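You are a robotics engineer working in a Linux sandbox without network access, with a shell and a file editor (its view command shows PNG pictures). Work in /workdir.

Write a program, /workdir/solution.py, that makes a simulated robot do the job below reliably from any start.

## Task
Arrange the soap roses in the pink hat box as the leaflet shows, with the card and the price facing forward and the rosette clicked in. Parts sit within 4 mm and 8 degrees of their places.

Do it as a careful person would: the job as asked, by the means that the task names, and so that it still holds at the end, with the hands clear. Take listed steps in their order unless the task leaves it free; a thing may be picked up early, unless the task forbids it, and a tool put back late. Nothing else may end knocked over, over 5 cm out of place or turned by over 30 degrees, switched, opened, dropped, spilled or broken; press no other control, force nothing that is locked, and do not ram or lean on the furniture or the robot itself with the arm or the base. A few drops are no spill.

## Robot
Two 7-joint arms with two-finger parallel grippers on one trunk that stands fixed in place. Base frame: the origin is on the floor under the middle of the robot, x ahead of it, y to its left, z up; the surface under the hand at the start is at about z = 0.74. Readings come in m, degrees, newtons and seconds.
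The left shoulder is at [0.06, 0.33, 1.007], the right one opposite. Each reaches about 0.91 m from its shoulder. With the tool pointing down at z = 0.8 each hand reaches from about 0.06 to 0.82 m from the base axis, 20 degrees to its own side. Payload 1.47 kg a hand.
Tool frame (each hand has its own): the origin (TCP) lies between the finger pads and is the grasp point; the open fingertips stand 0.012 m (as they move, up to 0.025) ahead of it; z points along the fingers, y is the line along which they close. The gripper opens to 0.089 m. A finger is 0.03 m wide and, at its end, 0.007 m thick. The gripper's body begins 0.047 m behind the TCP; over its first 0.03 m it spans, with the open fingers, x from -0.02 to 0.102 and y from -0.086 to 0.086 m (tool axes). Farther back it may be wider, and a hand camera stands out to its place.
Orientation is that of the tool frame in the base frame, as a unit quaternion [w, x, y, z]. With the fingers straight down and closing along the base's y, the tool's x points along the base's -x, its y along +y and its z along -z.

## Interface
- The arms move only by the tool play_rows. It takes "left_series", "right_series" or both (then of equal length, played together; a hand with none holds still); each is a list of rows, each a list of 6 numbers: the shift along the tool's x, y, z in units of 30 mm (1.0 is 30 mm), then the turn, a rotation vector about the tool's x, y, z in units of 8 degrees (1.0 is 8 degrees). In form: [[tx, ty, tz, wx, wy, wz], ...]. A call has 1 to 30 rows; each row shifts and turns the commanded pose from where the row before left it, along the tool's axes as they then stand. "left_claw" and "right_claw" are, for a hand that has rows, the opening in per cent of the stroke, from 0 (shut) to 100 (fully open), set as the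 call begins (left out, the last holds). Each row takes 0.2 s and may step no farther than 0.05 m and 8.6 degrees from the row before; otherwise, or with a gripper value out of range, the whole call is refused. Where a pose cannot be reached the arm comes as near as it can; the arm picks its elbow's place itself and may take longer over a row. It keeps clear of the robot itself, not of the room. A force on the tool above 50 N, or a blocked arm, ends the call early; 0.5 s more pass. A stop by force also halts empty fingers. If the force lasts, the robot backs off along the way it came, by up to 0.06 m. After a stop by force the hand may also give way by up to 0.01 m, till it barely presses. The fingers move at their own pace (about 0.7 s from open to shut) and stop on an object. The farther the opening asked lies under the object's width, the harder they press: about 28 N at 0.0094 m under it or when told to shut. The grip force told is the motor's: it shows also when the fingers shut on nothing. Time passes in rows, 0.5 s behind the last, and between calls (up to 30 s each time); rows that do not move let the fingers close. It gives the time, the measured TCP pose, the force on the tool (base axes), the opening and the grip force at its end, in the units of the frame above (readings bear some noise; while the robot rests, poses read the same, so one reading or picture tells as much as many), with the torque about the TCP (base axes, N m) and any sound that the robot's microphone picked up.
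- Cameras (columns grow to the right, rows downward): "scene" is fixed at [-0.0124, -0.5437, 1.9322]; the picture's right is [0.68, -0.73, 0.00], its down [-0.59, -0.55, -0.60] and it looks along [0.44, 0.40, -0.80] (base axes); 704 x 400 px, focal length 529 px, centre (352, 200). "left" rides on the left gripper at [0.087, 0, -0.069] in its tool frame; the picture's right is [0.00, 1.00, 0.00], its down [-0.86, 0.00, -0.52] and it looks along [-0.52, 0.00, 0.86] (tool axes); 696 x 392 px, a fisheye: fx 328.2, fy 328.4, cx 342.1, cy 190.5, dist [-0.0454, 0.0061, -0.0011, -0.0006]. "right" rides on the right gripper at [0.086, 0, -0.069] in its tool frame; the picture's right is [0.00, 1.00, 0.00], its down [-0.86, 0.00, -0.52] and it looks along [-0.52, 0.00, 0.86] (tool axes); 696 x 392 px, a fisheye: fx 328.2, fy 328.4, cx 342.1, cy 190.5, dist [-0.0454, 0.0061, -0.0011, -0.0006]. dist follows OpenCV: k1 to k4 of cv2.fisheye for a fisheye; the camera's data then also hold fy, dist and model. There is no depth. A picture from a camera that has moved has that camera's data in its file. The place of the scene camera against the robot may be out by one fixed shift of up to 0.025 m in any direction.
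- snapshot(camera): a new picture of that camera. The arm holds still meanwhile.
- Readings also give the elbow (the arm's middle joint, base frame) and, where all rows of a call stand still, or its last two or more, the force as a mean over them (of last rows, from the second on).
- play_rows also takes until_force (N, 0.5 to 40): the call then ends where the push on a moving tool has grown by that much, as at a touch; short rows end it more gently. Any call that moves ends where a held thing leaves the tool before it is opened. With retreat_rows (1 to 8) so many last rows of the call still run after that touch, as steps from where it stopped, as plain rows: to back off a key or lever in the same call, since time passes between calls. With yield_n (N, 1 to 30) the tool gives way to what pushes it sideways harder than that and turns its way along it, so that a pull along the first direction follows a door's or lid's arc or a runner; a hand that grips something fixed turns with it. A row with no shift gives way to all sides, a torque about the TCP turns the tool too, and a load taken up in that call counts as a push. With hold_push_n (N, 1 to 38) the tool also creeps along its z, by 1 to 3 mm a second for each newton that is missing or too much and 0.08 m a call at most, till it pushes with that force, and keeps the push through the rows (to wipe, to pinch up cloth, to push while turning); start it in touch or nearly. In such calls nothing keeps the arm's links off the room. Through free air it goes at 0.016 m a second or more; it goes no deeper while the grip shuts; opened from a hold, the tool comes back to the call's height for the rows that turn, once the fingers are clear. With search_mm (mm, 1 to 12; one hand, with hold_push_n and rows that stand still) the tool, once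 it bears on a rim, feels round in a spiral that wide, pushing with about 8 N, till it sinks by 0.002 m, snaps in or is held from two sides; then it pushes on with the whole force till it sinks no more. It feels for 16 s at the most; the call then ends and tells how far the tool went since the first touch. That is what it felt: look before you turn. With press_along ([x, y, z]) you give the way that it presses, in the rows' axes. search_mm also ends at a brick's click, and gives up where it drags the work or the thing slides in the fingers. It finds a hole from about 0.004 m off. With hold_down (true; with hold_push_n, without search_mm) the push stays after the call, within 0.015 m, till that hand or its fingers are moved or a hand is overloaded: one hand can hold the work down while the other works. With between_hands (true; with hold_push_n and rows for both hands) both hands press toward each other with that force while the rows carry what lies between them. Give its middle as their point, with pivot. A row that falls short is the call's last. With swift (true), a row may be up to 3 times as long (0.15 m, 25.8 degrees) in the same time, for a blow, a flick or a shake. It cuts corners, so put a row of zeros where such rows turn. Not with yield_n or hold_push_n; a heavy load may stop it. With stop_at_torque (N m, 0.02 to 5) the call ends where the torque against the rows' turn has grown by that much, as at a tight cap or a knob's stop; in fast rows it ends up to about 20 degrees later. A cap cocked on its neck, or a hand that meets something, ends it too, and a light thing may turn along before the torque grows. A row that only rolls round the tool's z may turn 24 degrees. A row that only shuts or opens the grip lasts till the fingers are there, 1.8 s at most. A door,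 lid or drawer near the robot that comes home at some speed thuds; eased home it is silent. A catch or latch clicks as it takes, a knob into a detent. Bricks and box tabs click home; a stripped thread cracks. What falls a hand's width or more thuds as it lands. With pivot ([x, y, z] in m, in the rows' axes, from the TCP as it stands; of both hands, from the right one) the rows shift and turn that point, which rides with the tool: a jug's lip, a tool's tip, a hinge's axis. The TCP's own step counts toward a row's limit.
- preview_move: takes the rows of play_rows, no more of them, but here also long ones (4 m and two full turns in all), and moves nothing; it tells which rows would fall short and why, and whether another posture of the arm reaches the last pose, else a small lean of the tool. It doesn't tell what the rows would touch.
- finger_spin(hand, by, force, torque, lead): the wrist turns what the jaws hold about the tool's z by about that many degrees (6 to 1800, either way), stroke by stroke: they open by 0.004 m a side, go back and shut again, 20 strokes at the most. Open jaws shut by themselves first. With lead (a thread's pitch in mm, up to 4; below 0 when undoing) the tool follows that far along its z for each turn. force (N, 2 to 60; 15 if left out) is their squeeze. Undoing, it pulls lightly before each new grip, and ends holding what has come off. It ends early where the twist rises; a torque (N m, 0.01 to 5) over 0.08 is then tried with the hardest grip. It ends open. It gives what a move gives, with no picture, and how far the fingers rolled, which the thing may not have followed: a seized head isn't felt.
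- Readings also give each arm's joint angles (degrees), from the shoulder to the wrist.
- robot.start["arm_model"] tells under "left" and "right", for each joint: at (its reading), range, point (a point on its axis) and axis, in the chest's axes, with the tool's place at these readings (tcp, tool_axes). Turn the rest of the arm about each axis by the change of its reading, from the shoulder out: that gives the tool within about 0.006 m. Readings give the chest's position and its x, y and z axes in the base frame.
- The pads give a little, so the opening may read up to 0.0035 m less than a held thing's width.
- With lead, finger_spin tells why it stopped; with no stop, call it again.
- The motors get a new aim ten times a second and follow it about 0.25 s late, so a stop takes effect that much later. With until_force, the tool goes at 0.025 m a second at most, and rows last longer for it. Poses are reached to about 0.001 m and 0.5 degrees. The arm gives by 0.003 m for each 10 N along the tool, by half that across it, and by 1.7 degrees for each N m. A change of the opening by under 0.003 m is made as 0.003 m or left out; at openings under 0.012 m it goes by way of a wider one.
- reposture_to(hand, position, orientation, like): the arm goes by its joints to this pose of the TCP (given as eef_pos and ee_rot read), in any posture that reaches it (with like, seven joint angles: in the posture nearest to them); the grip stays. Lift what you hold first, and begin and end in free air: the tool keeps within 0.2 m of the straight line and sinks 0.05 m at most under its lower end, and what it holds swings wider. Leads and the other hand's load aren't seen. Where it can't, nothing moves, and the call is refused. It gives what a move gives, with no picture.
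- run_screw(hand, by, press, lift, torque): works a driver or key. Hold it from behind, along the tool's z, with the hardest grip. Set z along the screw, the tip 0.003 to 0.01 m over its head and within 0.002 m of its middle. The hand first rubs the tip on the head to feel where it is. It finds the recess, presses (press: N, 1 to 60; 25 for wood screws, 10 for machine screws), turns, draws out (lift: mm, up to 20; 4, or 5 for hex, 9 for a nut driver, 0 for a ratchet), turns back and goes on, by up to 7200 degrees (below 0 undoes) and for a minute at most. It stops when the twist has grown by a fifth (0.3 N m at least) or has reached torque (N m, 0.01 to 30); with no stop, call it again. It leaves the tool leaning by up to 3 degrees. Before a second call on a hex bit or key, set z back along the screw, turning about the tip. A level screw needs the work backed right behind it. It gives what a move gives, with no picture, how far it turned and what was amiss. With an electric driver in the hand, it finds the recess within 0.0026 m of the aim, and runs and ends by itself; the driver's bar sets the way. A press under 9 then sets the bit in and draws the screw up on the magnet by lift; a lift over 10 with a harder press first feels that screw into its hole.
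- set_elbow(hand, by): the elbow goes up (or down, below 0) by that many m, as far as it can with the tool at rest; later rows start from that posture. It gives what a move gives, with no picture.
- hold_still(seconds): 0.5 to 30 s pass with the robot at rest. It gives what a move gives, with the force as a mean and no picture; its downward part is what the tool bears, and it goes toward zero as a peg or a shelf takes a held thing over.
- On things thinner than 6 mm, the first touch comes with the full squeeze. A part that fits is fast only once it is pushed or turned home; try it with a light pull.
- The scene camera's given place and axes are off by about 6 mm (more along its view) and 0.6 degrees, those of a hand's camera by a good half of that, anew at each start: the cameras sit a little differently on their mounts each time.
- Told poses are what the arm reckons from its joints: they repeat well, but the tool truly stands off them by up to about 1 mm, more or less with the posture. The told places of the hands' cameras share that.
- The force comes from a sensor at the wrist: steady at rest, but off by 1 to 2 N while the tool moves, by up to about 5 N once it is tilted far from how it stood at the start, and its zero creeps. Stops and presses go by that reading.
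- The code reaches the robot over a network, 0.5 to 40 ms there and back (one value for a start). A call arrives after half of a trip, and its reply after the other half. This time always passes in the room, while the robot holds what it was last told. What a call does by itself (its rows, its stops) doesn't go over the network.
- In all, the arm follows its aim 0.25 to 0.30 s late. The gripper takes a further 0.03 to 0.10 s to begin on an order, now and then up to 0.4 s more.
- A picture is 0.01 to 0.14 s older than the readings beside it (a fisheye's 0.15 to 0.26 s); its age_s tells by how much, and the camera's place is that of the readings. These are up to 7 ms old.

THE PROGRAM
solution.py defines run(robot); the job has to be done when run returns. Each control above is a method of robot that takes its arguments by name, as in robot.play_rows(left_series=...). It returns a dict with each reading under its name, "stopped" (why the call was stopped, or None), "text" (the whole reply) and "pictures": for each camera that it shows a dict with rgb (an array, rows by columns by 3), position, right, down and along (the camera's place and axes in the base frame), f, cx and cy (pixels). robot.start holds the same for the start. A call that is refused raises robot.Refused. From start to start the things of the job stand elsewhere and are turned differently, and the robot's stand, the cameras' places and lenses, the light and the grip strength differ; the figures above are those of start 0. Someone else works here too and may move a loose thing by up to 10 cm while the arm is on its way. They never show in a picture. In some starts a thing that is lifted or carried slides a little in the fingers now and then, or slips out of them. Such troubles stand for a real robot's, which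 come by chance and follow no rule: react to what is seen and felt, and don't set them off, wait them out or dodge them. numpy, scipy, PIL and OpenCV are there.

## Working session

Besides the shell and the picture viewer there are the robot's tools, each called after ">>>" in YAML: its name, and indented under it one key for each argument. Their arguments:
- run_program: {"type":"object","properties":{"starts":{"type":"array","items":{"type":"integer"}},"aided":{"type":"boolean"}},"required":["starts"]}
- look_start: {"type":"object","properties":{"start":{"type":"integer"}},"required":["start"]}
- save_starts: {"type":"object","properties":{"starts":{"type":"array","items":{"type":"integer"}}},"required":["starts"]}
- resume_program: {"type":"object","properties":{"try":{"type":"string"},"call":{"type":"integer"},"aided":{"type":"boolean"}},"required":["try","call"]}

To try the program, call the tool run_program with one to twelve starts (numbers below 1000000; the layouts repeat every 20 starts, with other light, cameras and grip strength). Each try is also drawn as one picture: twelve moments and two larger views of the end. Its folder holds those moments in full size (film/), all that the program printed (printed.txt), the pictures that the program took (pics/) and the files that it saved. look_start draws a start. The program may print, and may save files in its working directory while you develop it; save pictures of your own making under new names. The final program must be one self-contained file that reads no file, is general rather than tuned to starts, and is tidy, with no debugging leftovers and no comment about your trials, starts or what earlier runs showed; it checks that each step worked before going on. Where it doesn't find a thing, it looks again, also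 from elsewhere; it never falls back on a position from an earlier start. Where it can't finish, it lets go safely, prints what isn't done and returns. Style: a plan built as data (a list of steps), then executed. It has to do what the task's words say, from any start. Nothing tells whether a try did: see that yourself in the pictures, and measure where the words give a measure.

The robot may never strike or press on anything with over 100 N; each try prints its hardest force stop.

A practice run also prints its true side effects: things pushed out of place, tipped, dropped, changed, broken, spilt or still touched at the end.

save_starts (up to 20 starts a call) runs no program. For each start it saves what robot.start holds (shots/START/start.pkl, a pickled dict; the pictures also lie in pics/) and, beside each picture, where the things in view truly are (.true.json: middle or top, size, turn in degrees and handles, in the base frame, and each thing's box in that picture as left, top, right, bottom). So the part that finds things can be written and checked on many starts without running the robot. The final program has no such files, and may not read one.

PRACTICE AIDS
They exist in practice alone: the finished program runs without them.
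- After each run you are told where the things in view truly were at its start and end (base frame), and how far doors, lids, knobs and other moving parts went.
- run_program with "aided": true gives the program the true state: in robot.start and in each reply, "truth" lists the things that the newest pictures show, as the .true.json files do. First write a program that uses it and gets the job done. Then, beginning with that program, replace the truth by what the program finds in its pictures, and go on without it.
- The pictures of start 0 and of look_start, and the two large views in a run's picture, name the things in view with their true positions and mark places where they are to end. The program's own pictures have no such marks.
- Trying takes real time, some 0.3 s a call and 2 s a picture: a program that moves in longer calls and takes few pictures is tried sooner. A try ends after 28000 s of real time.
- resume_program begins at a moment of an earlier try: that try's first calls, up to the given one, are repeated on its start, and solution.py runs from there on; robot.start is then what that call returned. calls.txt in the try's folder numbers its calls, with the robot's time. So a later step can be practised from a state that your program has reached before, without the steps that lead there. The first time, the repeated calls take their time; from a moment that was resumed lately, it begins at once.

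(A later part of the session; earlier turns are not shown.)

```bash
cd /workdir; cat src/70_job.py | sed -n 1,420p
```

```text
# ---------------------------------------------------------------- the job

# Where the left camera stands to look over the bench, and how far it looks back; the right one mirrors it.
SURVEY = [(0.47, 0.41, 0.34), (0.58, 0.46, 0), (0.77, 0.40, 0), (0.75, 0.13, 0), (0.57, 0.18, 0), (0.43, 0.11, 0.22)]
FINDERS = {
    'rose': find_roses,
    'rosette': lambda pictures, colour: find_rosette(pictures),
    'card': lambda pictures, colour: find_sheets(pictures, 'card', TABLE + 0.105, 0.056),
    'price': lambda pictures, colour: find_sheets(pictures, 'price', TABLE + 0.065, 0.042),
}
# How far a found thing may be off, along and about its own axes.
LYING_SLACK = {'rose': [0.004, 0.004, 0.004, 0.1, 0.1, 0], 'rosette': [0.004, 0.004, 0.004, 0.2, 0.2, 0.2]}
STANDING_SLACK = {'rose': [0.004, 0.004, 0.001, 0.02, 0.02, 0], 'rosette': LYING_SLACK['rosette'],
                  'card': [0.003, 0.003, 0.001, 0.03, 0.03, 0.08], 'price': [0.003, 0.003, 0.001, 0.03, 0.03, 0.08]}
# How far a held thing may be off, along and about the tool's axes, by the part that is held.
HELD_SLACK = {'stem': [0.002, 0.0015, 0.002, 0.02, 0.04, 0.02], 'post': [0.003, 0.0015, 0.003, 0.02, 0.12, 0.02],
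              'head': [0.002, 0.0007, 0.002, 0.06, 0.1, 0], 'rim': [0.003, 0.0005, 0.003, 0.01, 0.1, 0.05],
              'faces': [0.002, 0.0012, 0.002, 0.012, 0.05, 0.005]}
# A seated thing has play about this point on its z axis, by so much, and may show so far from its seat.
PLAY = {'rose': (0, [0.001, 0.001, 0.001, 0, 0, 0], 0.014), 'rosette': (0, [0.0005, 0.0005, 0.002, 0.05, 0.05, 0.25], 0.006),
        'price': (0.045, [0.0005, 0.0005, 0.001, 0.03, 0.03, 0.03], 0.007), 'card': (0.085, [0.001, 0.001, 0.001, 0.05, 0.05, 0.1], 0.01)}
# Where an opening is felt for, round the place where it is seen.
SEARCH = np.r_[[0 * Z], ring(0.0026, 6)[[0, 3, 1, 4, 2, 5]]]
# The axis that points down when a thing is laid on the bench.
RESTS = {'riser': -Z, 'rose': X, 'rosette': X, 'price': X, 'card': X}


@dataclass
class Transfer:
    thing: Thing
    arm: Arm
    grip: Grip
    move: Move
    cost: float


class Job:
    def __init__(self, robot, places):
        self.scene, self.places = Scene(), places
        self.arms = left, right = Arm(robot, 'left', self.scene), Arm(robot, 'right', self.scene)
        left.other, right.other = right, left
        self.box, self.snapped, self.troubles, self.rounds = None, False, [], 0

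    @property
    def holder(self):
        return next((arm for arm in self.arms if arm.load), None)

    @property
    def seated_riser(self):
        return next((thing for thing in self.scene.things if thing.kind == 'riser' and thing.place), None)

    def thing(self, kind):
        return next((thing for thing in self.scene.things if thing.kind == kind), None)

    def filling(self, place):
        return next((thing for thing in self.scene.things if thing.place is place), None)

    def seat_of(self, place):
        return self.thing(place.base).pose @ place.pose

    def troubles_with(self, thing):
        """How often picking something up has failed where this thing is."""
        return sum(norm(spot - thing.at) < 0.025 for spot in self.troubles)

    def nearest_arm(self, point):
        return self.arms[0 if point[1] > 0 else 1]

    # ---- looking

    def survey(self):
        pictures = []
        for arm in self.arms:
            arm.claw(0.0)
            arm.other.park()
            own = []
            for x, y, back in SURVEY:
                arm.go(frame([x, y * arm.side, 1.09], axes(-Z - back * X, -Y)) @ inverse(CAMERA))
                own.append(arm.look())
            if arm.camera.wood is None:
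                learn_wood(arm.camera, own)
            pictures += own
        if self.box is None:
            pose = find_box(pictures)
            if pose is None:
                raise Mishap('the box is not in sight')
            seen = np.array([self.calibrate(arm, pose) for arm in self.arms[::-1]])
            if norm(seen[0] - seen[1]) > 0.006:
                raise Mishap('the box moved while the cameras were set')
            for arm, at in zip(self.arms[::-1], seen):
                arm.correct(np.r_[seen.mean(0)[:2], FOAM] - at)
            if (pose := find_box(pictures)) is None:
                raise Mishap('the box is not in sight')
            self.box = Thing('box', pose)
            self.scene.things = [self.box]
        else:
            self.track_box(sorted(pictures, key=lambda picture: norm(picture.eye - self.box.at))[:4])
        if self.take_stock(pictures):
            self.take_stock(pictures + self.look_round())
        self.scene.learn_heights(pictures)

    def look_round(self):
        """Pictures of the bench all round the box's foot, each time from other places."""
        self.rounds += 1
        pictures = []
        for outward in ring(1, 8, first=17 * self.rounds):
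            foot = np.r_[self.box.at[:2], TABLE + 0.02] + (BOX_RADIUS + 0.03) * outward
            arm = self.nearest_arm(outward)
            with suppress(Mishap):
                arm.other.park()
                pictures.append(arm.view(foot, [-Z - 0.7 * outward], distance=0.22))
        return pictures

    def calibrate(self, arm, box):
        """Shows the box's holes to the hand's camera from sides and turns that differ as much as may be."""
        arm.other.park()
        ways, tools = vantages()
        tools = shifted(tools, box[:3, 3] - 0.23 * ways)[ways[:, 2] < -0.8]
        costs, pictures = np.zeros(len(tools)), []
        for _ in range(5):
            arm.attain(lambda: arm.choose(tools[:, None], costs, [(arm.balls(), 0.02)]), 'look')
            pictures.append(arm.look())
            costs += 6 * np.exp(-(apart(tools, arm.pose) / 50) ** 2)
        if (seen := calibrate(arm.camera, pictures, box)) is None:
            raise Mishap('the box moved while the cameras were set')
        return seen

    def take_stock(self, pictures):
        """Lists the loose things that are still needed; gives those of them that are not found."""
        things = self.scene.things = [thing for thing in self.scene.things if thing.place or thing is self.box]
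        if not self.thing('riser') and (pose := find_riser(pictures, self.box.pose)) is not None:
            things.append(Thing('riser', pose))
        needed = [(place.kind, place.colour) for place in self.places if not self.filling(place) and place.kind != 'riser']
        top = self.box.at + (0.05 if any(thing.kind == 'rose' for thing in things) else RIM) * Z
        screened = [picture.behind(top) for picture in pictures]
        found = [thing for kind, colour in dict.fromkeys(needed) for thing in FINDERS[kind](screened, colour)]
        self.scene.boards = find_boards(pictures, [thing for thing in found if thing.upright and thing.score > 0.35])
        for thing in found:
            on_board = any(part.distance(np.r_[thing.at[:2], TABLE]) < 0.005 for part in self.scene.boards)
            if thing.upright and not on_board or thing.at[0] > 0.87 or abs(thing.at[1]) > 0.54:
                thing.score /= 2
        for thing in sorted(found, key=lambda thing: -thing.score * 0.8 ** self.troubles_with(thing)):
            middle = thing.solids[0].pose[:3, 3]
            room = 0.03 if thing.kind in ('card', 'price') else 0.012
            taken = any(other.solids[0].distance(np.r_[middle[:2], other.solids[0].pose[2, 3]]) < (room if other is self.box else 0.012)
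                        for other in things)
            if (thing.kind, thing.colour) in needed and not taken and thing.score > 0.2:
                needed.remove((thing.kind, thing.colour))
                things.append(thing)
        if (rosette := self.thing('rosette')) and not rosette.place:
            self.orient(rosette, nearest_views(screened, rosette.at, 4))
        return needed

    def orient(self, rosette, pictures):
        """Finds the way that the pin of the lying rosette points."""
        middle = rosette.solids[0].pose[:3, 3]
        sight = Sight(rosette.coats, pictures, rosette.pose, step=0.0008)
        starts = [frame(middle, axes(way, -Z)) @ frame(-SOLIDS['rosette'][0].pose[:3, 3]) for way in ring(1, 8)]
        poses = np.array([sight.fit(pose, [0.003] * 3 + [0.3] * 3, shifted(pose, middle - pose[:3, 3]), 12) for pose in starts])
        rosette.pose = poses[sight.score(poses).argmax()]

    def locate(self, thing, pictures):
        """Measures a thing that is about where it was thought to be."""
        holder = self.holder if thing.held else None
        if thing.kind == 'riser':
            pose, count = fit_ring(pictures, INNER_HOLES, thing.pose, [0.01, 0.01, 0.005, 0.05, 0.05, 0.2])
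            found = count >= 6
        else:
            sight = Sight(thing.coats, pictures, thing.pose)
            slack = HELD_SLACK[thing.held] if holder else STANDING_SLACK[thing.kind] if thing.upright else LYING_SLACK[thing.kind]
            pose = sight.fit(thing.pose, slack, holder.pads if holder else None)
            match = sight.match(pose)
            found = match.mean(0).min() > (0.3 if thing.held == 'head' else 0.45) and match[-1].max() > 0.3
        if not found:
            raise Mishap(f'the {thing.name} is not where it was expected')
        thing.pose = pose
        if holder:
            holder.hold(thing, holder.grip)

    def measure_box(self, pictures):
        """The box's pose by its open holes, and how many of the holes in sight bear that out and how many do not."""
        holes, riser = OUTER_HOLES, self.seated_riser
        sightings = [(picture, find_holes(picture, self.box.at + 0.014 * Z, 0.11)) for picture in pictures]
        if riser:
            holes = np.r_[holes, carry(inverse(self.box.pose) @ riser.pose, np.r_[INNER_HOLES, [TUBE * Z]])]
            sightings += [(picture, find_holes(picture, riser.at + TUBE * Z, 0.02, 'paper')) for picture in pictures]
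        level = shifted(self.box.pose, (FOAM - self.box.at[2]) * Z)
        pose, count = fit_holes(sightings, holes, level, np.array([0.002, 0.002, 0.0003, 0, 0, 0.005]))
        return pose, count, sum(len(pixels) for _, pixels in sightings) - count

    def align(self, pictures):
        """Corrects the place of the box and all in it; tells whether the pictures show it there."""
        pose, agree, disagree = self.measure_box(pictures)
        if agree > disagree:
            self.move_box(pose)
        return agree > disagree

    def register(self, picture):
        """Corrects a picture's place by the box's holes, so that what it shows is measured from the box."""
        pose, agree, disagree = self.measure_box([picture])
        if agree > disagree + 1:
            picture.told = self.box.pose @ inverse(pose) @ picture.told
        return picture

    def track_box(self, pictures):
        """Finds the box after it may have been shifted and turned: roughly by its colours, then by its holes."""
        before, step, swings = self.box.pose, 0.004, np.arange(-42, 43, 3)
        placed = [thing for thing in self.scene.things if thing.place]
        roses = [thing for thing in placed if thing.kind == 'rose']
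        marks = [(rose.colour, rose.at + ring(0.014, 6, 0.03)) for rose in roses]
        marks += [('satin', thing.solids[0].pose[:3, 3] + ring(0.006, 8)) for thing in placed if thing.kind == 'rosette']
        marks += [('box', carry(before, POCKET_TOP))]
        for foam in (ring(0.088, 20), ring(0.045, 10, RISER_HEIGHT * bool(self.seated_riser))):
            marks += [('foam', np.array([point for point in carry(before, foam) if all(norm((point - rose.at)[:2]) > 0.035 for rose in roses)]))]
        shifts, scores = level_grid(0, 0.26, step), -0.01 * np.abs(swings)[:, None, None]
        for colour, points in [mark for mark in marks if len(mark[1])]:
            shade = vote(pictures, colour, shifts + np.r_[self.box.at[:2], points[0, 2]])
            scores = scores + np.array([gather(shade, (points - self.box.at) @ turn(Z, swing).T, step) for swing in swings])
        k, i, j = np.unravel_index((scores * (norm(shifts) < 0.13)).argmax(), scores.shape)
        pose = frame(self.box.at + shifts[i, j], turn(Z, swings[k]) @ before[:3, :3])
        for trial in (fit_ring(pictures, OUTER_HOLES, pose, [0.01, 0.01, 0.0005, 0, 0, 0.1], 0.02)[0], pose, before):
            self.move_box(trial)
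            if self.align(pictures):
                return True
        return False

    def find_box_again(self, arm):
        arm.other.park()
        for _ in range(2):
            if self.track_box([arm.view(self.box.at, [-Z + 0.25 * side * Y], distance=0.27) for side in (1, -1)]):
                return
        raise Mishap('the box is not in sight')

    def move_box(self, pose):
        change = pose @ inverse(self.box.pose)
        for thing in self.scene.things:
            if thing.place or thing is self.box:
                thing.pose = change @ thing.pose

    # ---- planning

    def plan_take(self, arm, thing, grip):
        """The best way in to the thing and up again: hover, near, grip, lifted."""
        held = bool(thing.held)
        tools = (thing.pose @ grip.rolls[:, None] @ grip.holds).reshape(-1, 4, 4)
        costs = np.tile(grip.costs, len(grip.rolls)) + (0 if held else (angle(tools[:, :3, 2], -Z) / 35) ** 2)
        paths = np.stack([tools @ frame(-0.055 * Z), tools @ frame(-0.025 * Z), tools, shifted(tools, (0 if held else 0.05) * Z)], 1)
        spheres = gripper_balls(grip.opened)
        needs = [(spheres, 0.008), (spheres, 0.0005), (spheres, 0.0005), (spheres, -0.01)]
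        return arm.choose(paths, costs, needs, ignore=[] if held else [arm.other])

    def plan_put(self, arm, place, hold):
        """The best way down to the place for a thing with this hold: hover, let go."""
        seating = place.seating
        tools = self.seat_of(place) @ spins(seating.turns) @ hold
        paths = np.stack([shifted(tools, seating.hover * Z), shifted(tools, max(seating.drop, 0) * Z)], 1)
        spheres = gripper_balls(LAST_GRIPS[place.kind].loose)
        return arm.choose(paths, np.zeros(len(tools)), [(spheres, 0.012), (spheres, -0.001)], ignore=[arm.other])

    def last_grip(self, arm, place):
        """The grip by which this arm can put a thing in the place; each hold bears the cost of that."""
        grip = LAST_GRIPS[place.kind]
        puts = [self.plan_put(arm, place, hold) for hold in grip.holds]
        return replace(grip, costs=grip.costs + [put.cost if put else np.inf for put in puts])

    def plan_transfer(self, place, things):
        """Which thing goes to the place, by which hands and with which grips."""
        lasts, plans = {arm: self.last_grip(arm, place) for arm in self.arms}, []
        for thing in things:
            troubles = self.troubles_with(thing)
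            for arm in self.arms:
                ways = [(lasts[arm], 4 * troubles + (0 if thing.upright else 5))]
                if not thing.upright:
                    ways += [(grip, 4 * troubles + 1 + lasts[arm.other].costs.min()) for grip in FIRST_GRIPS.get(thing.kind, [])]
                    ways += [(grip, 2 * troubles + 10) for grip in ASIDE_GRIPS.get(thing.kind, [])]
                for grip, more in ways:
                    if more < min([np.inf] + [plan.cost for plan in plans]) and (move := self.plan_take(arm, thing, grip)):
                        plans.append(Transfer(thing, arm, grip, move, move.cost + more))
            if any(plan.cost < 5 for plan in plans):
                break
        return min(plans, key=lambda plan: plan.cost, default=None)

    # ---- picking up

    def side_views(self, arm, thing, move, count):
        """Pictures from beside the line of sight that the hand will have when it hovers over the thing."""
        hover = move.poses[0]
        sight = unit(thing.at - carry(hover, CAMERA[:3, 3]))
        wishes = [sight + side * 0.8 * hover[:3, 1] for side in (1, -1)]
        return [arm.view(thing.at, some, move, [thing]) for some in ([wishes] if count == 1 else [wishes[:1], wishes[1:]])]

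    def close_on(self, arm, thing, grip):
        """Goes in to the measured thing and shuts the fingers."""
        move = arm.attain(lambda: self.plan_take(arm, thing, grip), f'grip the {thing.name}')
        arm.claw(grip.opened)
        if arm.slide(move.poses[2], guard=4) > 0.003 and arm.slide(move.poses[2], guard=4) > 0.003:
            arm.slide(move.poses[0])
            arm.barred.append(move.poses[0])
            raise Mishap(f'the fingers met something at the {thing.name}')
        arm.claw(grip.shut)
        if not grip.feels[0] < arm.width < grip.feels[1]:
            arm.claw(grip.opened)
            arm.slide(move.poses[0])
            raise Mishap(f'the fingers missed the {thing.name}')
        if grip.sits is not None:
            thing.pose = arm.pose @ inverse(grip.sits[move.option % len(grip.sits)])
        arm.hold(thing, grip)
        return move

    def pick_up(self, arm, thing, grip, move):
        """Measures the thing from the side and from above, grips it and lifts it."""
        arm.other.park()
        pictures = self.side_views(arm, thing, move, 1 if thing.kind == 'rose' else 2)
        if thing.kind == 'rosette' and not thing.upright:
            self.orient(thing, pictures)
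        arm.attain(lambda: self.plan_take(arm, thing, grip), f'grip the {thing.name}')
        arm.claw(grip.opened)
        self.locate(thing, pictures + [arm.look()])
        arm.slide(self.close_on(arm, thing, grip).poses[3])

    def fetch(self, place):
        """Gets a thing for the place into a hand that can put it in."""
        if not self.holder:
            things = [thing for thing in self.scene.things if place.takes(thing) and not thing.place]
            if not things:
                raise Mishap('it is not in sight')
            plan = self.plan_transfer(place, sorted(things, key=lambda thing: (not thing.upright, norm(thing.at - self.box.at))))
            if plan is None:
                raise Mishap('no hand can bring it there')
            self.troubles.append(plan.thing.at.copy())
            self.pick_up(plan.arm, plan.thing, plan.grip, plan.move)
            self.troubles.pop()
            if any(plan.grip is grip for grip in ASIDE_GRIPS.get(place.kind, [])):
                self.set_down(plan.arm)
                raise Mishap(f'the {plan.thing.name} lay badly and was moved to a free spot')
        if self.holder.load.held != LAST_GRIPS[place.kind].part:
            self.hand_over(self.holder, self.last_grip(self.holder.other, place))
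        return self.holder

    def plan_offer(self, giver, grip):
        """Where the giver holds its thing out aslant, so that the other hand can take it from above."""
        held = inverse(giver.held_at)
        options = grid([0.39, 0.45], [0.08, 0.2, -0.02], [0.94, 1.0], [50, 70], [0, -30, 30], [0, -30, 30])
        poses = np.array([frame([x, y * giver.side, z], axes(turn(Z, swing) @ turn(X, slope * giver.side) @ -Z, -Z)
                                @ turn(Z, roll - azimuth(held[:3, 2]))) for x, y, z, slope, swing, roll in options])
        costs = np.abs(options - options[0]) @ [4, 4, 6, 0.01, 0.015, 0.015]
        costs += 2 * (norm((poses[:, :3, 3] - self.box.at)[:, :2]) < BOX_RADIUS + 0.05)
        paths = np.stack([poses @ held, poses @ held @ frame(-0.06 * Z)], 1)
        for _ in range(10):
            offer = giver.choose(paths, costs, [(giver.balls(), 0.03), (giver.balls(), 0.015)])
            if offer is None:
                break
            with giver.as_if(offer):
                move = self.plan_take(giver.other, giver.load, grip)
            if move:
                return offer
            costs += 3 * np.exp(-(apart(poses, poses[offer.option]) / 25) ** 2)
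        return None

    def hand_over(self, giver, grip):
        thing, taker = giver.load, giver.other
        taker.park()
        offer = giver.attain(lambda: self.plan_offer(giver, grip), f'hold out the {thing.name}')
        wishes = [0.7 * side * giver.pose[:3, 1] - Z for side in (1, -1)]
        pictures = [taker.view(thing.solids[0].pose[:3, 3], wishes, self.plan_take(taker, thing, grip), [thing])]
        if thing.kind == 'rosette':
            taker.attain(lambda: self.plan_take(taker, thing, grip), f'take the {thing.name}')
            taker.claw(grip.opened)
            pictures.append(taker.look())
        self.locate(thing, pictures)
        self.close_on(taker, thing, grip)
        giver.let_go()
        giver.slide(offer.poses[1])
        giver.park()

    # ---- putting in

    def inspect(self, arm, swing):
        """Two pictures of the held thing that the other hand's camera takes from the side."""
        kind, front = arm.load.kind, self.box.pose[:3, 0]
        target = carry(arm.load.pose, (0.06 if kind == 'card' else 0.02) * Z)
        if kind == 'price':
            # White paper shows best with the foam behind it.
            pictures = [arm.other.view(target, [turn(Z, swing / 3 + by) @ -front - 0.95 * Z]) for by in (35 * arm.side, -35 * arm.side)]
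        else:
            sides = [side * unit(arm.pose[:3, 1] * [1, 1, 0]) for side in (1, -1)]
            firsts = ring(1, 12) if kind != 'rosette' and not swing else [turn(Z, swing + by) @ side for side in sides for by in (-25, 25)]
            pictures = [arm.other.view(target, np.array(firsts) - 0.45 * Z)]
            first = unit((target - pictures[0].eye) * [1, 1, 0])
            pictures.append(arm.other.view(target, [turn(Z, by) @ first - 0.45 * Z for by in (-90, -75, 75, 90)]))
        arm.other.park()
        return pictures

    def feel_in(self, arm, place, tool):
        """Lowers the held thing to where the tool has it seated, unless it comes to bear on the opening's rim."""
        seating = place.seating
        arm.slide(shifted(tool, (seating.meets + 0.005) * Z), guard=4)
        arm.aim, unloaded = arm.pose, arm.force
        arm.probe(shifted(tool, seating.inside * Z), guard=6)
        if arm.touched or (arm.force - unloaded)[2] > 2:
            arm.slide(shifted(tool, (seating.meets + 0.005) * Z))
            return False
        short = arm.probe(shifted(tool, seating.drop * Z))
        if short > 0.003 - min(seating.drop, 0):
            arm.probe(shifted(arm.aim, -short * Z), guard=7)
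        if seating.rest:
            arm.probe(shifted(arm.aim, -seating.rest * unit(self.seat_of(place)[:3, 2] * [1, 1, 0])))
        return True

    def seat(self, arm, place):
        """Lowers the held thing into its place and lets go. A rose gives in the fingers, so it is measured anew after each miss."""
        thing, searched = arm.load, False
        for attempt, swing in enumerate((0, 35, -35, 0)):
            arm.other.park()
            move = arm.attain(lambda: self.plan_put(arm, place, inverse(arm.held_at)), f'put the {thing.name} in')
            pictures = [] if thing.kind == 'riser' else self.inspect(arm, swing)
            searched = not self.align([arm.look()]) and not searched
            if searched:
                self.find_box_again(arm.other)
                continue
            if pictures:
```

```bash
cd /workdir; cat src/70_job.py | sed -n 420,600p; cat src/90_plan.py
```

```text
            if pictures:
                self.locate(thing, [self.register(picture) for picture in pictures])
            tool = self.seat_of(place) @ spins(place.seating.turns)[move.option] @ inverse(arm.held_at)
            offsets = SEARCH[:1] if thing.kind in ('rose', 'card') and attempt < 2 else SEARCH
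            if any(self.feel_in(arm, place, shifted(tool, offset)) for offset in offsets):
                arm.let_go()
                thing.pose, thing.place = self.seat_of(place), place
                arm.slide(shifted(arm.aim, 0.06 * Z))
                return thing
            arm.slide(shifted(tool, place.seating.hover * Z))
        raise Mishap(f'the {thing.name} does not go in')

    def shows(self, thing, pictures):
        """Whether the pictures show the thing in its place."""
        if not self.align(pictures) and len(pictures) > 1:
            self.track_box(pictures)
        if thing.kind == 'riser':
            thing.pose, count = fit_ring(pictures, INNER_HOLES, thing.pose, [0.01, 0.01, 0.005, 0.05, 0.05, 0.2])
            seated = count >= 6 and norm(thing.at - self.seat_of(thing.place)[:3, 3]) < 0.004 and angle(thing.pose[:3, 2], Z) < 3
            level = frame(np.r_[thing.at[:2], self.box.at[2] + RISER_HEIGHT], turn(Z, azimuth(thing.pose[:3, 0])))
            thing.pose = fit_ring(pictures, INNER_HOLES, level, [0.01, 0.01, 0, 0, 0, 0.2])[0]
            return seated
        seat, (pivot, slack, within) = self.seat_of(thing.place), PLAY[thing.kind]
        sight = Sight(thing.coats, pictures, seat)
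        pose = sight.fit(seat, slack, seat @ frame(pivot * Z))
        if thing.kind == 'rosette':
            thing.pose = pose
        return sight.match(pose).max(0).min() > 0.55 and norm(pose[:3, 3] - seat[:3, 3]) < within

    def verify(self, arm, thing):
        """Checks that the thing stays in its place; a doubt is settled by closer looks."""
        if thing.kind == 'rose' and self.shows(thing, [arm.look()]):
            return
        ahead = -self.box.pose[:3, 0] * {'price': 0.7, 'card': 0.35}.get(thing.kind, 0.1)
        aside = self.box.pose[:3, 1]
        for swing in (0.35, 0.15):
            if self.shows(thing, [arm.view(thing.at, [ahead + side * swing * aside - Z], ignore=[thing], distance=0.18) for side in (1, -1)]):
                return
        self.scene.forget(thing)
        raise Mishap(f'the {thing.name} is not in its place')

    def put(self, place):
        arm = self.fetch(place)
        arm.heard = ''
        thing = self.seat(arm, place)
        self.snapped |= thing.kind == 'rosette' and 'snap' in arm.heard
        self.verify(arm, thing)

    def click_in(self):
        """Takes the loose rosette by its post, turns it to the front and pushes it down till it snaps."""
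        def plan(arm):
            tools, seated = rosette.pose @ BY_POST.holds, self.seat_of(IN_SOCKET) @ BY_POST.holds
            paths = np.stack([shifted(tools, 0.05 * Z), tools, seated], 1)
            return arm.choose(paths, BY_POST.costs, [(gripper_balls(BY_POST.opened), 0.0005)] * 3, ignore=[rosette, self.box, arm.other])

        if self.snapped:
            return
        if not (rosette := self.filling(IN_SOCKET)):
            raise Mishap('the rosette is not in its socket')
        arm = min(self.arms, key=lambda arm: (not plan(arm), norm(arm.pose[:3, 3] - rosette.at)))
        arm.other.park()
        self.verify(arm, rosette)
        arm.attain(lambda: plan(arm), 'press the rosette')
        arm.claw(BY_POST.opened)
        if not self.align([arm.look()]):
            raise Mishap('the box is not where it was expected')
        move, arm.heard = arm.attain(lambda: plan(arm), 'press the rosette'), ''
        with self.gripping(arm, BY_POST, move.poses[1]):
            arm.slide(shifted(move.poses[2], 0.003 * Z), guard=6)
            for force in (8, 15, 22, 29):
                if 'snap' not in arm.heard:
                    arm.probe(shifted(move.poses[2], -0.001 * force * Z), guard=force)
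        self.snapped = 'snap' in arm.heard
        self.verify(arm, rosette)
        if not self.snapped:
            raise Mishap('the rosette does not click in')

    @contextmanager
    def gripping(self, arm, grip, tool):
        """Goes down to a part of the box, grips it for a while and goes up again."""
        try:
            if arm.slide(tool, guard=4) > 0.003:
                raise Mishap(f'the fingers met something at the {grip.part}')
            arm.claw(grip.shut)
            if not grip.feels[0] < arm.width < grip.feels[1]:
                raise Mishap(f'the fingers missed the {grip.part}')
            yield
        finally:
            arm.load = None
            arm.claw(grip.loose)
            arm.slide(shifted(arm.aim, 0.06 * Z))

    # ---- the box's turn, and mending

    def face_box(self):
        """Turns the box by its key if its front does not face the robot."""
        def swing():
            return wrap(180 - azimuth(self.box.pose[:3, 0]))

        if abs(swing()) > 25:
            self.turn_box(swing())
        if abs(swing()) > 25:
            raise Mishap('the box still faces away')

    def turn_box(self, swing):
        """Lifts the box a little by its key and turns it on the spot."""
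        def plan():
            tools = (box.pose @ BY_KEY.rolls[:, None] @ BY_KEY.holds).reshape(-1, 4, 4)
            ways = [np.array([frame(box.at + 0.01 * Z, turn(Z, share * by)) @ frame(-box.at) for share in np.linspace(0, 1, 7)])
                    for by in (swing, swing - 360 * np.sign(swing))]
            paths = np.concatenate([np.concatenate([shifted(tools, 0.06 * Z)[:, None], tools[:, None], way @ tools[:, None]], 1) for way in ways])
            costs = np.concatenate([np.tile(BY_KEY.costs, len(BY_KEY.rolls)) + extra for extra in (0, 1)])
            return arm.choose(paths, costs, [(gripper_balls(BY_KEY.opened), 0.005)] * paths.shape[1], ignore=[box])

        box, arm = self.box, self.nearest_arm(self.box.at)
        self.find_box_again(arm)
        arm.attain(plan, 'turn the box')
        arm.claw(BY_KEY.opened)
        if not self.align([arm.look()]):
            raise Mishap('the box is not where it was expected')
        move = arm.attain(plan, 'turn the box')
        try:
            with self.gripping(arm, BY_KEY, move.poses[1]):
                arm.hold(box, BY_KEY)
                for pose in move.poses[2:]:
                    arm.slide(pose)
                arm.slide(shifted(arm.aim, -0.011 * Z), guard=5)
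        finally:
            box.pose = frame(np.r_[box.at[:2], FOAM], turn(Z, azimuth(box.pose[:3, 0])))
        pose = find_box([arm.view(box.at, [-Z + 0.4 * side * Y], distance=0.22) for side in (1, -1)])
        if pose is None:
            raise Mishap('the box is not in sight')
        box.pose = pose

    def plan_set_down(self, arm):
        """A way to lay the held thing low on a free part of the bench: hover, just above it."""
        thing, spheres = arm.load, arm.balls()
        spots = grid(np.arange(0.3, 0.6, 0.03), np.arange(-0.48, 0.5, 0.04), [TABLE + 0.07])
        costs = 100 * (0.07 - self.scene.distance(spots, [thing])) + 2 * norm(spots - [0.36, 0.2 * arm.side, TABLE])
        spots, costs = spots[np.argsort(costs)[:8]] * [1, 1, 0], np.sort(costs)[:8]
        tools = np.concatenate([frame(R=axes(way, Y + 0.1 * X)) @ spins(12) for way in vantages()[0][::12]])
        lows = carry(tools, spheres[:, :3])[..., 2] - spheres[:, 3] - RACKS * (spheres[:, 2] < -0.03)
        tools = shifted(tools, (TABLE + 0.004 - lows.min(1))[:, None] * Z)
        middles = (tools @ arm.held_at @ SOLIDS[thing.kind][0].pose)[:, :3, 3]
        rests = (middles[:, 2] - TABLE) / 0.008 + (angle((tools @ arm.held_at)[:, :3, :3] @ RESTS[thing.kind], -Z) / 30) ** 2 * (thing.kind != 'rose')
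        tools = np.concatenate([shifted(tools, spot - middles * [1, 1, 0]) for spot in spots])
        paths = np.stack([shifted(tools, 0.07 * Z), tools], 1)
        return arm.choose(paths, (costs[:, None] + rests).ravel(), [(spheres, 0.012), (spheres, 0.0)])

    def set_down(self, arm):
        arm.other.park()
        move = arm.attain(lambda: self.plan_set_down(arm), f'set the {arm.load.name} down')
        arm.slide(shifted(move.poses[1], -0.002 * Z), guard=4)
        arm.let_go()
        arm.slide(arm.aim @ frame(-0.05 * Z))

    def recover(self, place):
        """Gets to know again where everything is. A held thing is kept for another try; a sheet is not laid flat."""
        arm = self.holder
        if arm and place and place.takes(arm.load) and arm.load.retries < (TRIES if arm.grip.part == 'faces' else 1):
            arm.load.retries += 1
            self.find_box_again(arm.other)
            return
        if arm:
            self.set_down(arm)
        self.survey()

    def finish(self):
        if self.holder:
            self.set_down(self.holder)
        for arm in self.arms:
            arm.park()
# ---------------------------------------------------------------- the plan

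TRIES, MOST_MISHAPS = 6, 30


@dataclass(eq=False)
class Step:
    """Stages are taken in their order; within a stage a step that fails is put off behind the others."""
    stage: int
    name: str
    action: object
    place: Place = None


def far_first(places):
    return sorted(enumerate(places, 1), key=lambda numbered: numbered[1].pose[0, 3])


PLAN = [
    Step(0, 'look over the bench', Job.survey),
    Step(1, 'turn the box to the front', Job.face_box),
    Step(2, 'riser on the key', Job.put, ON_KEY),
    Step(3, 'rosette in its socket', Job.put, IN_SOCKET),
    Step(4, 'rosette clicked in', Job.click_in),
    Step(5, 'price in its pocket', Job.put, IN_POCKET),
    *[Step(6, f'{place.colour} rose in outer hole {k}', Job.put, place) for k, place in far_first(IN_FOAM)],
    *[Step(7, f'red rose in inner hole {k}', Job.put, place) for k, place in far_first(IN_RISER)],
    Step(8, 'card in the tube', Job.put, IN_TUBE),
    Step(9, 'hands clear', Job.finish),
]


def run(robot):
    job = Job(robot, [step.place for step in PLAN if step.place])
    finished, failures, shaken = set(), Counter(), False

    def is_done(step):
        return job.filling(step.place) if step.place else step in finished

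    def is_due(step):
        if step.action == Job.survey or step.action == Job.finish:
            return failures[step] < TRIES
        has_base = job.box and (not step.place or step.place.base == 'box' or job.seated_riser)
        return has_base and failures[step] < TRIES and failures.total() < MOST_MISHAPS

    def urgency(step):
        in_hand = job.holder and step.place and step.place.takes(job.holder.load)
        return step.stage, not in_hand, failures[step]

    while due := [step for step in PLAN if not is_done(step) and is_due(step)]:
        step = min(due, key=urgency)
        try:
            if shaken and step.action not in (Job.survey, Job.finish):
                job.recover(step.place)
            step.action(job, *[step.place] if step.place else [])
            finished.add(step)
            shaken = False
        except (Mishap, robot.Refused) as mishap:
            print(f'{step.name}: {mishap}')
            failures[step] += 1
            shaken = True
    for step in PLAN:
        if not is_done(step):
            print('not done:', step.name)
```

```bash
cd /workdir; cat src/15_const.py src/17_things.py src/60_grips.py
```

```text
# ---------------------------------------------------------------- the things' measures (m)

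TABLE, RACKS = 0.74, 0.034

# The box's frame: origin in the middle of the foam's top, x to the box's front, z up.
FOAM = TABLE + 0.070
BOX_RADIUS, RIM = 0.0985, 0.012
OUTER_HOLES = ring(0.0775, 10)
KEY_TOP = 0.010
SOCKET = np.array([0.1048, -0.0397, 0.006])
POCKET = np.array([0.1000, 0.0467, 0.006])
POCKET_TOP = POCKET + grid([-0.003, 0.003], [-0.01, 0, 0.01, 0.016], [0])

# The riser's frame: origin in the middle of its top, x to one of its holes.
RISER_RADIUS, RISER_HEIGHT, TUBE = 0.0515, 0.028, 0.030
INNER_HOLES = ring(0.037, 5)

STROKE = 0.089
CAMERA = frame([0.0865, 0, -0.069], axes([-0.517, 0, 0.856], Y))


def reach(width):
    """How far the fingertips stand ahead of the TCP at this opening."""
    return np.sqrt(0.055 ** 2 - (width / 2 - 0.009) ** 2) - 0.030


def finger_blocks(width):
    """Both fingers as blocks in the tool frame, each given by its ranges in x, y and z."""
    pad, tip = width / 2, reach(width)
    one = [[(-0.016, 0.016), (pad, pad + 0.007), (tip - 0.012, tip)],
           [(-0.016, 0.016), (pad, pad + 0.013), (tip - 0.043, tip - 0.012)],
           [(-0.011, 0.011), (pad, pad + 0.027), (tip - 0.058, tip - 0.040)],
           [(-0.009, 0.009), (0.01, max(pad + 0.045, 0.07)), (-0.062, tip - 0.055)]]
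    return one + [[x, (-y[1], -y[0]), z] for x, y, z in one]
# ---------------------------------------------------------------- the things' shapes
# A loose thing's z axis points to the end that goes into its place, its x axis out of its face.

def lathe(*profile):
    """The corners of a convex body round the z axis, from its radii and their heights."""
    return np.concatenate([ring(radius, 12, z) for radius, z in profile])


@dataclass
class Coat:
    """Convex bodies of one colour. Pixels of the hiding colours tell nothing about them."""
    colour: str
    bodies: list
    weight: float = 1.0
    hiding: tuple = ()


@dataclass
class Solid:
    """A block with these half sizes; with two of them, a cylinder's radius and half height."""
    pose: np.ndarray
    half: tuple

    def distance(self, points):
        p = np.abs((points - self.pose[:3, 3]) @ self.pose[:3, :3])
        if len(self.half) == 2:
            p = np.stack([np.hypot(p[..., 0], p[..., 1]), p[..., 2]], -1)
        p = p - self.half
        return norm(np.maximum(p, 0)) + np.minimum(p.max(-1), 0)

    def balls(self, pose):
        """Spheres that fill it, in the frame in which its thing has this pose."""
        half = np.r_[self.half[0], self.half][-3:]
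        radius = max(half.min(), 0.005)
        filling = balls(radius, *[np.linspace(-1, 1, int(np.ceil(h / radius))) * max(h - radius, 0) for h in half])
        return carry_balls(pose @ self.pose, filling)


def rod(radius, low, high):
    return Solid(frame((low + high) / 2 * Z), (radius, (high - low) / 2))


def block(*ranges):
    return Solid(frame(np.mean(ranges, 1)), tuple(np.ptp(ranges, axis=1) / 2))


def balls(radius, *ranges):
    """Spheres on a grid, each a row of x, y, z and radius."""
    return grid(*ranges, [radius])


def carry_balls(T, spheres):
    return np.c_[carry(T, spheres[:, :3]), spheres[:, 3]]


STEM = [lathe((0.0025, 0.0), (0.0025, 0.0395), (0.0012, 0.041)), lathe((0.0026, 0.002), (0.0055, -0.004))]
HEAD = [lathe((0.008, -0.008), (0.0165, -0.014), (0.0195, -0.023), (0.0185, -0.034), (0.013, -0.040))]
POST = [grid([-0.0027, 0.014], [-0.0045, 0.0045], [-0.005, 0.005]), lathe((0.003, 0.005), (0.003, 0.0205), (0.0014, 0.0225))]
SATIN = [lathe((0.016, 0.0125), (0.0246, 0.019), (0.0246, 0.0255), (0.013, 0.032))[:, ::-1] - 0.0055 * Z]
CARD = [grid([-0.001, 0.001], [-0.028, 0.028], [-0.019, 0.019])]
STICK = [lathe((0.0013, 0.022), (0.0013, 0.095))]
PRICE = [grid([-0.0008, 0.0008], [-0.021, 0.021], [-0.014, 0.028])]
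TAB = [grid([-0.0008, 0.0008], [-0.015, 0.015], [0.028, 0.058])]

SOLIDS = {
    'box': [rod(BOX_RADIUS + 0.002, TABLE - FOAM, RIM), block((0.095, 0.114), (-0.05, -0.03), (-0.022, 0.006)),
            block((0.088, 0.106), (0.027, 0.066), (-0.022, 0.006))],
    'riser': [rod(RISER_RADIUS, -RISER_HEIGHT, 0), rod(0.008, 0, TUBE)],
    'rose': [rod(0.02, -0.039, -0.008), rod(0.003, -0.008, 0.041)],
    'rosette': [Solid(frame([0.023, 0, -0.0055], axes(X, Z)), (0.024, 0.008)), block((-0.003, 0.015), (-0.005, 0.005), (-0.005, 0.022))],
    'price': [block((-0.001, 0.001), (-0.021, 0.021), (-0.014, 0.058))],
    'card': [block((-0.001, 0.001), (-0.028, 0.028), (-0.019, 0.019)), rod(0.002, 0.019, 0.097)],
}

# The two wooden boards that the parts come on: their holes as seen from above, and their bodies.
PLATE = block((-0.131, 0.131), (-0.1, 0.1), (0, 0.008))
RACK_ROWS, RACK_HOLES = 0.0673 * np.array([1.5, 0.5, -0.5, -1.5]), 0.0673 * np.array([-1, 0, 1])
RACK_BARS = [block((x - 0.0155, x + 0.0155), (-0.093, 0.093), (0, RACKS)) for x in RACK_ROWS]
HOLDERS = np.array([[0.030, -0.065, 0], [-0.035, -0.062, 0], [-0.094, -0.061, 0]])
BOARDS = [(grid(RACK_ROWS, RACK_HOLES, [0]), [PLATE, *RACK_BARS]),
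          (np.r_[grid(RACK_ROWS[:1], RACK_HOLES, [0]), HOLDERS],
           [PLATE, RACK_BARS[0], *[Solid(frame(at + RACKS / 2 * Z), (0.009, y, RACKS / 2)) for at, y in zip(HOLDERS, (0.009, 0.02, 0.009))]])]


@dataclass(eq=False)
class Thing:
    kind: str
    pose: np.ndarray
    colour: str = ''
    score: float = 0.0
    place: object = None
    retries: int = 0
    held: str = ''

    @property
    def at(self):
        return self.pose[:3, 3]

    @property
    def upright(self):
        return self.kind == 'riser' or self.pose[2, 2] < -0.9

    @property
    def name(self):
        return f'{self.colour} {self.kind}'.strip()

    @property
    def solids(self):
        return [Solid(self.pose @ solid.pose, solid.half) for solid in SOLIDS[self.kind]]

    @property
    def coats(self):
        if self.kind == 'rose' and self.held == 'head':
            return [Coat('stem', STEM)]
        if self.kind == 'rose' and (self.held or self.upright):
            return [Coat(self.colour, HEAD, 0.15)]
        if self.kind == 'rose':
            return [Coat('stem', STEM, 1.0, (self.colour,)), Coat(self.colour, HEAD, 0.25, ('stem',))]
        if self.kind == 'rosette':
            bodies = [body * [1, 0.7 if self.held else 1, 1] for body in POST + SATIN]
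            return [Coat('satin' if self.held else 'post', bodies[:2]), Coat('satin', bodies, 0.6)]
        if self.kind == 'card' and self.held:
            return [Coat('white', CARD, 0.02, ('satin',)), Coat('line', STICK)]
        return [Coat('white', CARD if self.kind == 'card' else PRICE + TAB if self.held else PRICE, hiding=('satin',))]
# ---------------------------------------------------------------- grips and places

@dataclass
class Grip:
    """A way to hold a thing. The holds are tool poses in its frame; a roll turns them about its z axis.

    Where the pads turn the thing as they shut, sits gives the holds that it ends in.
    """
    holds: np.ndarray
    costs: np.ndarray
    rolls: np.ndarray
    part: str
    opened: float
    shut: float
    feels: tuple
    loose: float
    sits: np.ndarray = None


def grip(part, way, points, depths, flips, leans, rolls, twists=None, **openings):
    """The fingers come this way and reach so deep beyond one of the points; later choices cost more."""
    sits, holds, costs = [], [], []
    for (i, point), (j, depth), (k, flip), lean in itertools.product(enumerate(points), enumerate(depths), enumerate(flips), leans):
        for twist in twists or [0]:
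            sits.append(frame(point, way @ turn(Z, flip) @ turn(Y, lean)) @ frame((depth - reach(openings['shut'])) * Z))
            holds.append(sits[-1] @ frame(R=turn(Z, twist)))
            costs.append(0.4 * (i + j) + 0.1 * min(k, 1) + (lean / 22) ** 2 + abs(twist) / 7)
    return Grip(np.array(holds), np.array(costs), rolls, part, sits=twists and np.array(sits), **openings)


BY_KEY = grip('key', axes(-Z, Y), [[0.0017, 0, 0.0025]], [0], [0, 180], [0, -15, 15], spins(5),
              opened=0.05, shut=0.0, feels=(0.028, 0.038), loose=0.05)
# The rosette's post as it stands in the socket, between the corners of the fingers, which pass between its disc and the box.
BY_POST = grip('post', turn(Y, -15), [[-0.0095, 0, -0.002]], [0], [0, 180], [0], spins(1),
               opened=0.02, shut=0.0, feels=(0.004, 0.013), loose=0.02)

# The grips by which things are put in.
LAST_GRIPS = {
    'riser': grip('tube', axes(-Z, X), [0.008 * Z], [0], [0], [0, -15, 15], spins(24),
                  opened=0.036, shut=0.009, feels=(0.0105, 0.019), loose=0.036),
    'rose': grip('head', np.eye(3), [-0.023 * Z], [0], [0], [0, -10, 10, -20, 20, -30, 30, -40, 40], spins(24),
                 opened=0.056, shut=0.033, feels=(0.036, 0.046), loose=0.048),
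    'rosette': grip('rim', np.eye(3), [[0.025, 0, -0.0055]], [0.009], [180, 0], [0, -10, 10], spins(1),
                    opened=0.058, shut=0.024, feels=(0.025, 0.05), loose=0.058),
    'price': grip('faces', axes(Z, Y), [0.001 * Z], [0], [0, 180], [0, -15, 15], spins(1),
                  opened=0.016, shut=0.0, feels=(0.0006, 0.005), loose=0.012),
    'card': grip('faces', axes(Z, Y), [-0.002 * Z], [0], [0, 180], [0, -15, 15, -30, 30], spins(1),
                 opened=0.016, shut=0.0, feels=(0.0006, 0.005), loose=0.012),
}

# The grips by which lying things are picked up for the other hand; the twisted ones serve where room is short.
FIRST_GRIPS = {
    'rose': [grip('stem', axes(-X, Z), [0.021 * Z, 0.028 * Z], [0.009, 0.006, 0.0035], [0, 180], [0, -15, 15, -30, 30], spins(24), [0],
                  opened=0.016, shut=0.0, feels=(0.002, 0.009), loose=0.024),
             grip('stem', axes(-X, Z), [0.026 * Z], [0.006, 0.0035], [0, 180], [0, -15, 15], spins(24), [-20, 20, -40, 40],
                  opened=0.04, shut=0.0, feels=(0.002, 0.009), loose=0.024)],
    'rosette': [grip('post', axes(X, Z), [0.003 * Z], [0.011, 0.007], [0, 180], [0, -15, 15, -30, 30], spins(30)[[0, 1, -1]], [0],
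                     opened=0.026, shut=0.0, feels=(0.004, 0.013), loose=0.022),
                grip('post', axes(X, Z), [0.003 * Z], [0.008], [0, 180], [0, -15, 15], spins(18)[[0, 1, -1]], [-20, 20, -40, 40],
                     opened=0.046, shut=0.0, feels=(0.004, 0.013), loose=0.022)],
}

# The grips by which a thing that lies badly is moved to a free spot.
ASIDE_GRIPS = {
    'rose': [grip('cheeks', axes(-X, Z), [-0.023 * Z], [0.005], [0, 180], [0, -15, 15, -30, 30], spins(24),
                  opened=0.052, shut=0.033, feels=(0.035, 0.046), loose=0.052),
             grip('tip', axes(-Z, X), [0.03 * Z], [0.006], [0], [0, -20, 20, -40, 40], spins(24),
                  opened=0.02, shut=0.0, feels=(0.002, 0.009), loose=0.02)],
    'rosette': [grip('edge', axes(X, Z), [[0.023, 0, -0.0055]], [0.004, 0.001], range(0, 360, 15), [0, -20, 20], spins(1),
                     opened=0.06, shut=0.024, feels=(0.025, 0.05), loose=0.06)],
}


@dataclass
class Seating:
    """Heights over its seat at which a thing hovers, meets its opening, is surely in and is let go.

    It fits in so many turns. With rest, it is moved so far the way it leans, to lie against its hole's rim.
    """
    hover: float
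    meets: float
    inside: float
    drop: float
    turns: int = 1
    rest: float = 0.0


@dataclass(eq=False)
class Place:
    """Where a thing belongs, in the frame of the box or of the riser."""
    kind: str
    base: str
    pose: np.ndarray
    seating: Seating
    colour: str = ''

    def takes(self, thing):
        return (thing.kind, thing.colour) == (self.kind, self.colour)


def standing(point):
    return frame(point, axes(-Z, X))


def leaning(hole, depth, slope):
    """A rose in this hole. It leans outward a little, which leaves room for its neighbours."""
    up = unit(Z + slope * unit(hole))
    return frame(hole - depth * Z + 0.041 * up, axes(-up, X))


ON_KEY = Place('riser', 'box', frame(RISER_HEIGHT * Z), Seating(0.06, 0.010, 0.013, 0.006, 5))
IN_SOCKET = Place('rosette', 'box', standing(SOCKET + 0.006 * Z), Seating(0.07, 0.017, 0.007, 0.002))
IN_POCKET = Place('price', 'box', standing(POCKET + 0.035 * Z), Seating(0.07, 0.023, 0.010, -0.002))
IN_FOAM = [Place('rose', 'box', leaning(hole, 0.024, 0.06), Seating(0.10, 0.024, 0.017, 0.010, 24), ('pink', 'cream')[k % 2])
           for k, hole in enumerate(OUTER_HOLES)]
IN_RISER = [Place('rose', 'riser', leaning(hole, 0.018, 0.08), Seating(0.10, 0.018, 0.010, -0.005, 24, 0.002), 'red')
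            for hole in INNER_HOLES]
IN_TUBE = Place('card', 'riser', standing(0.097 * Z), Seating(0.10, 0.030, 0.015, -0.003))
```

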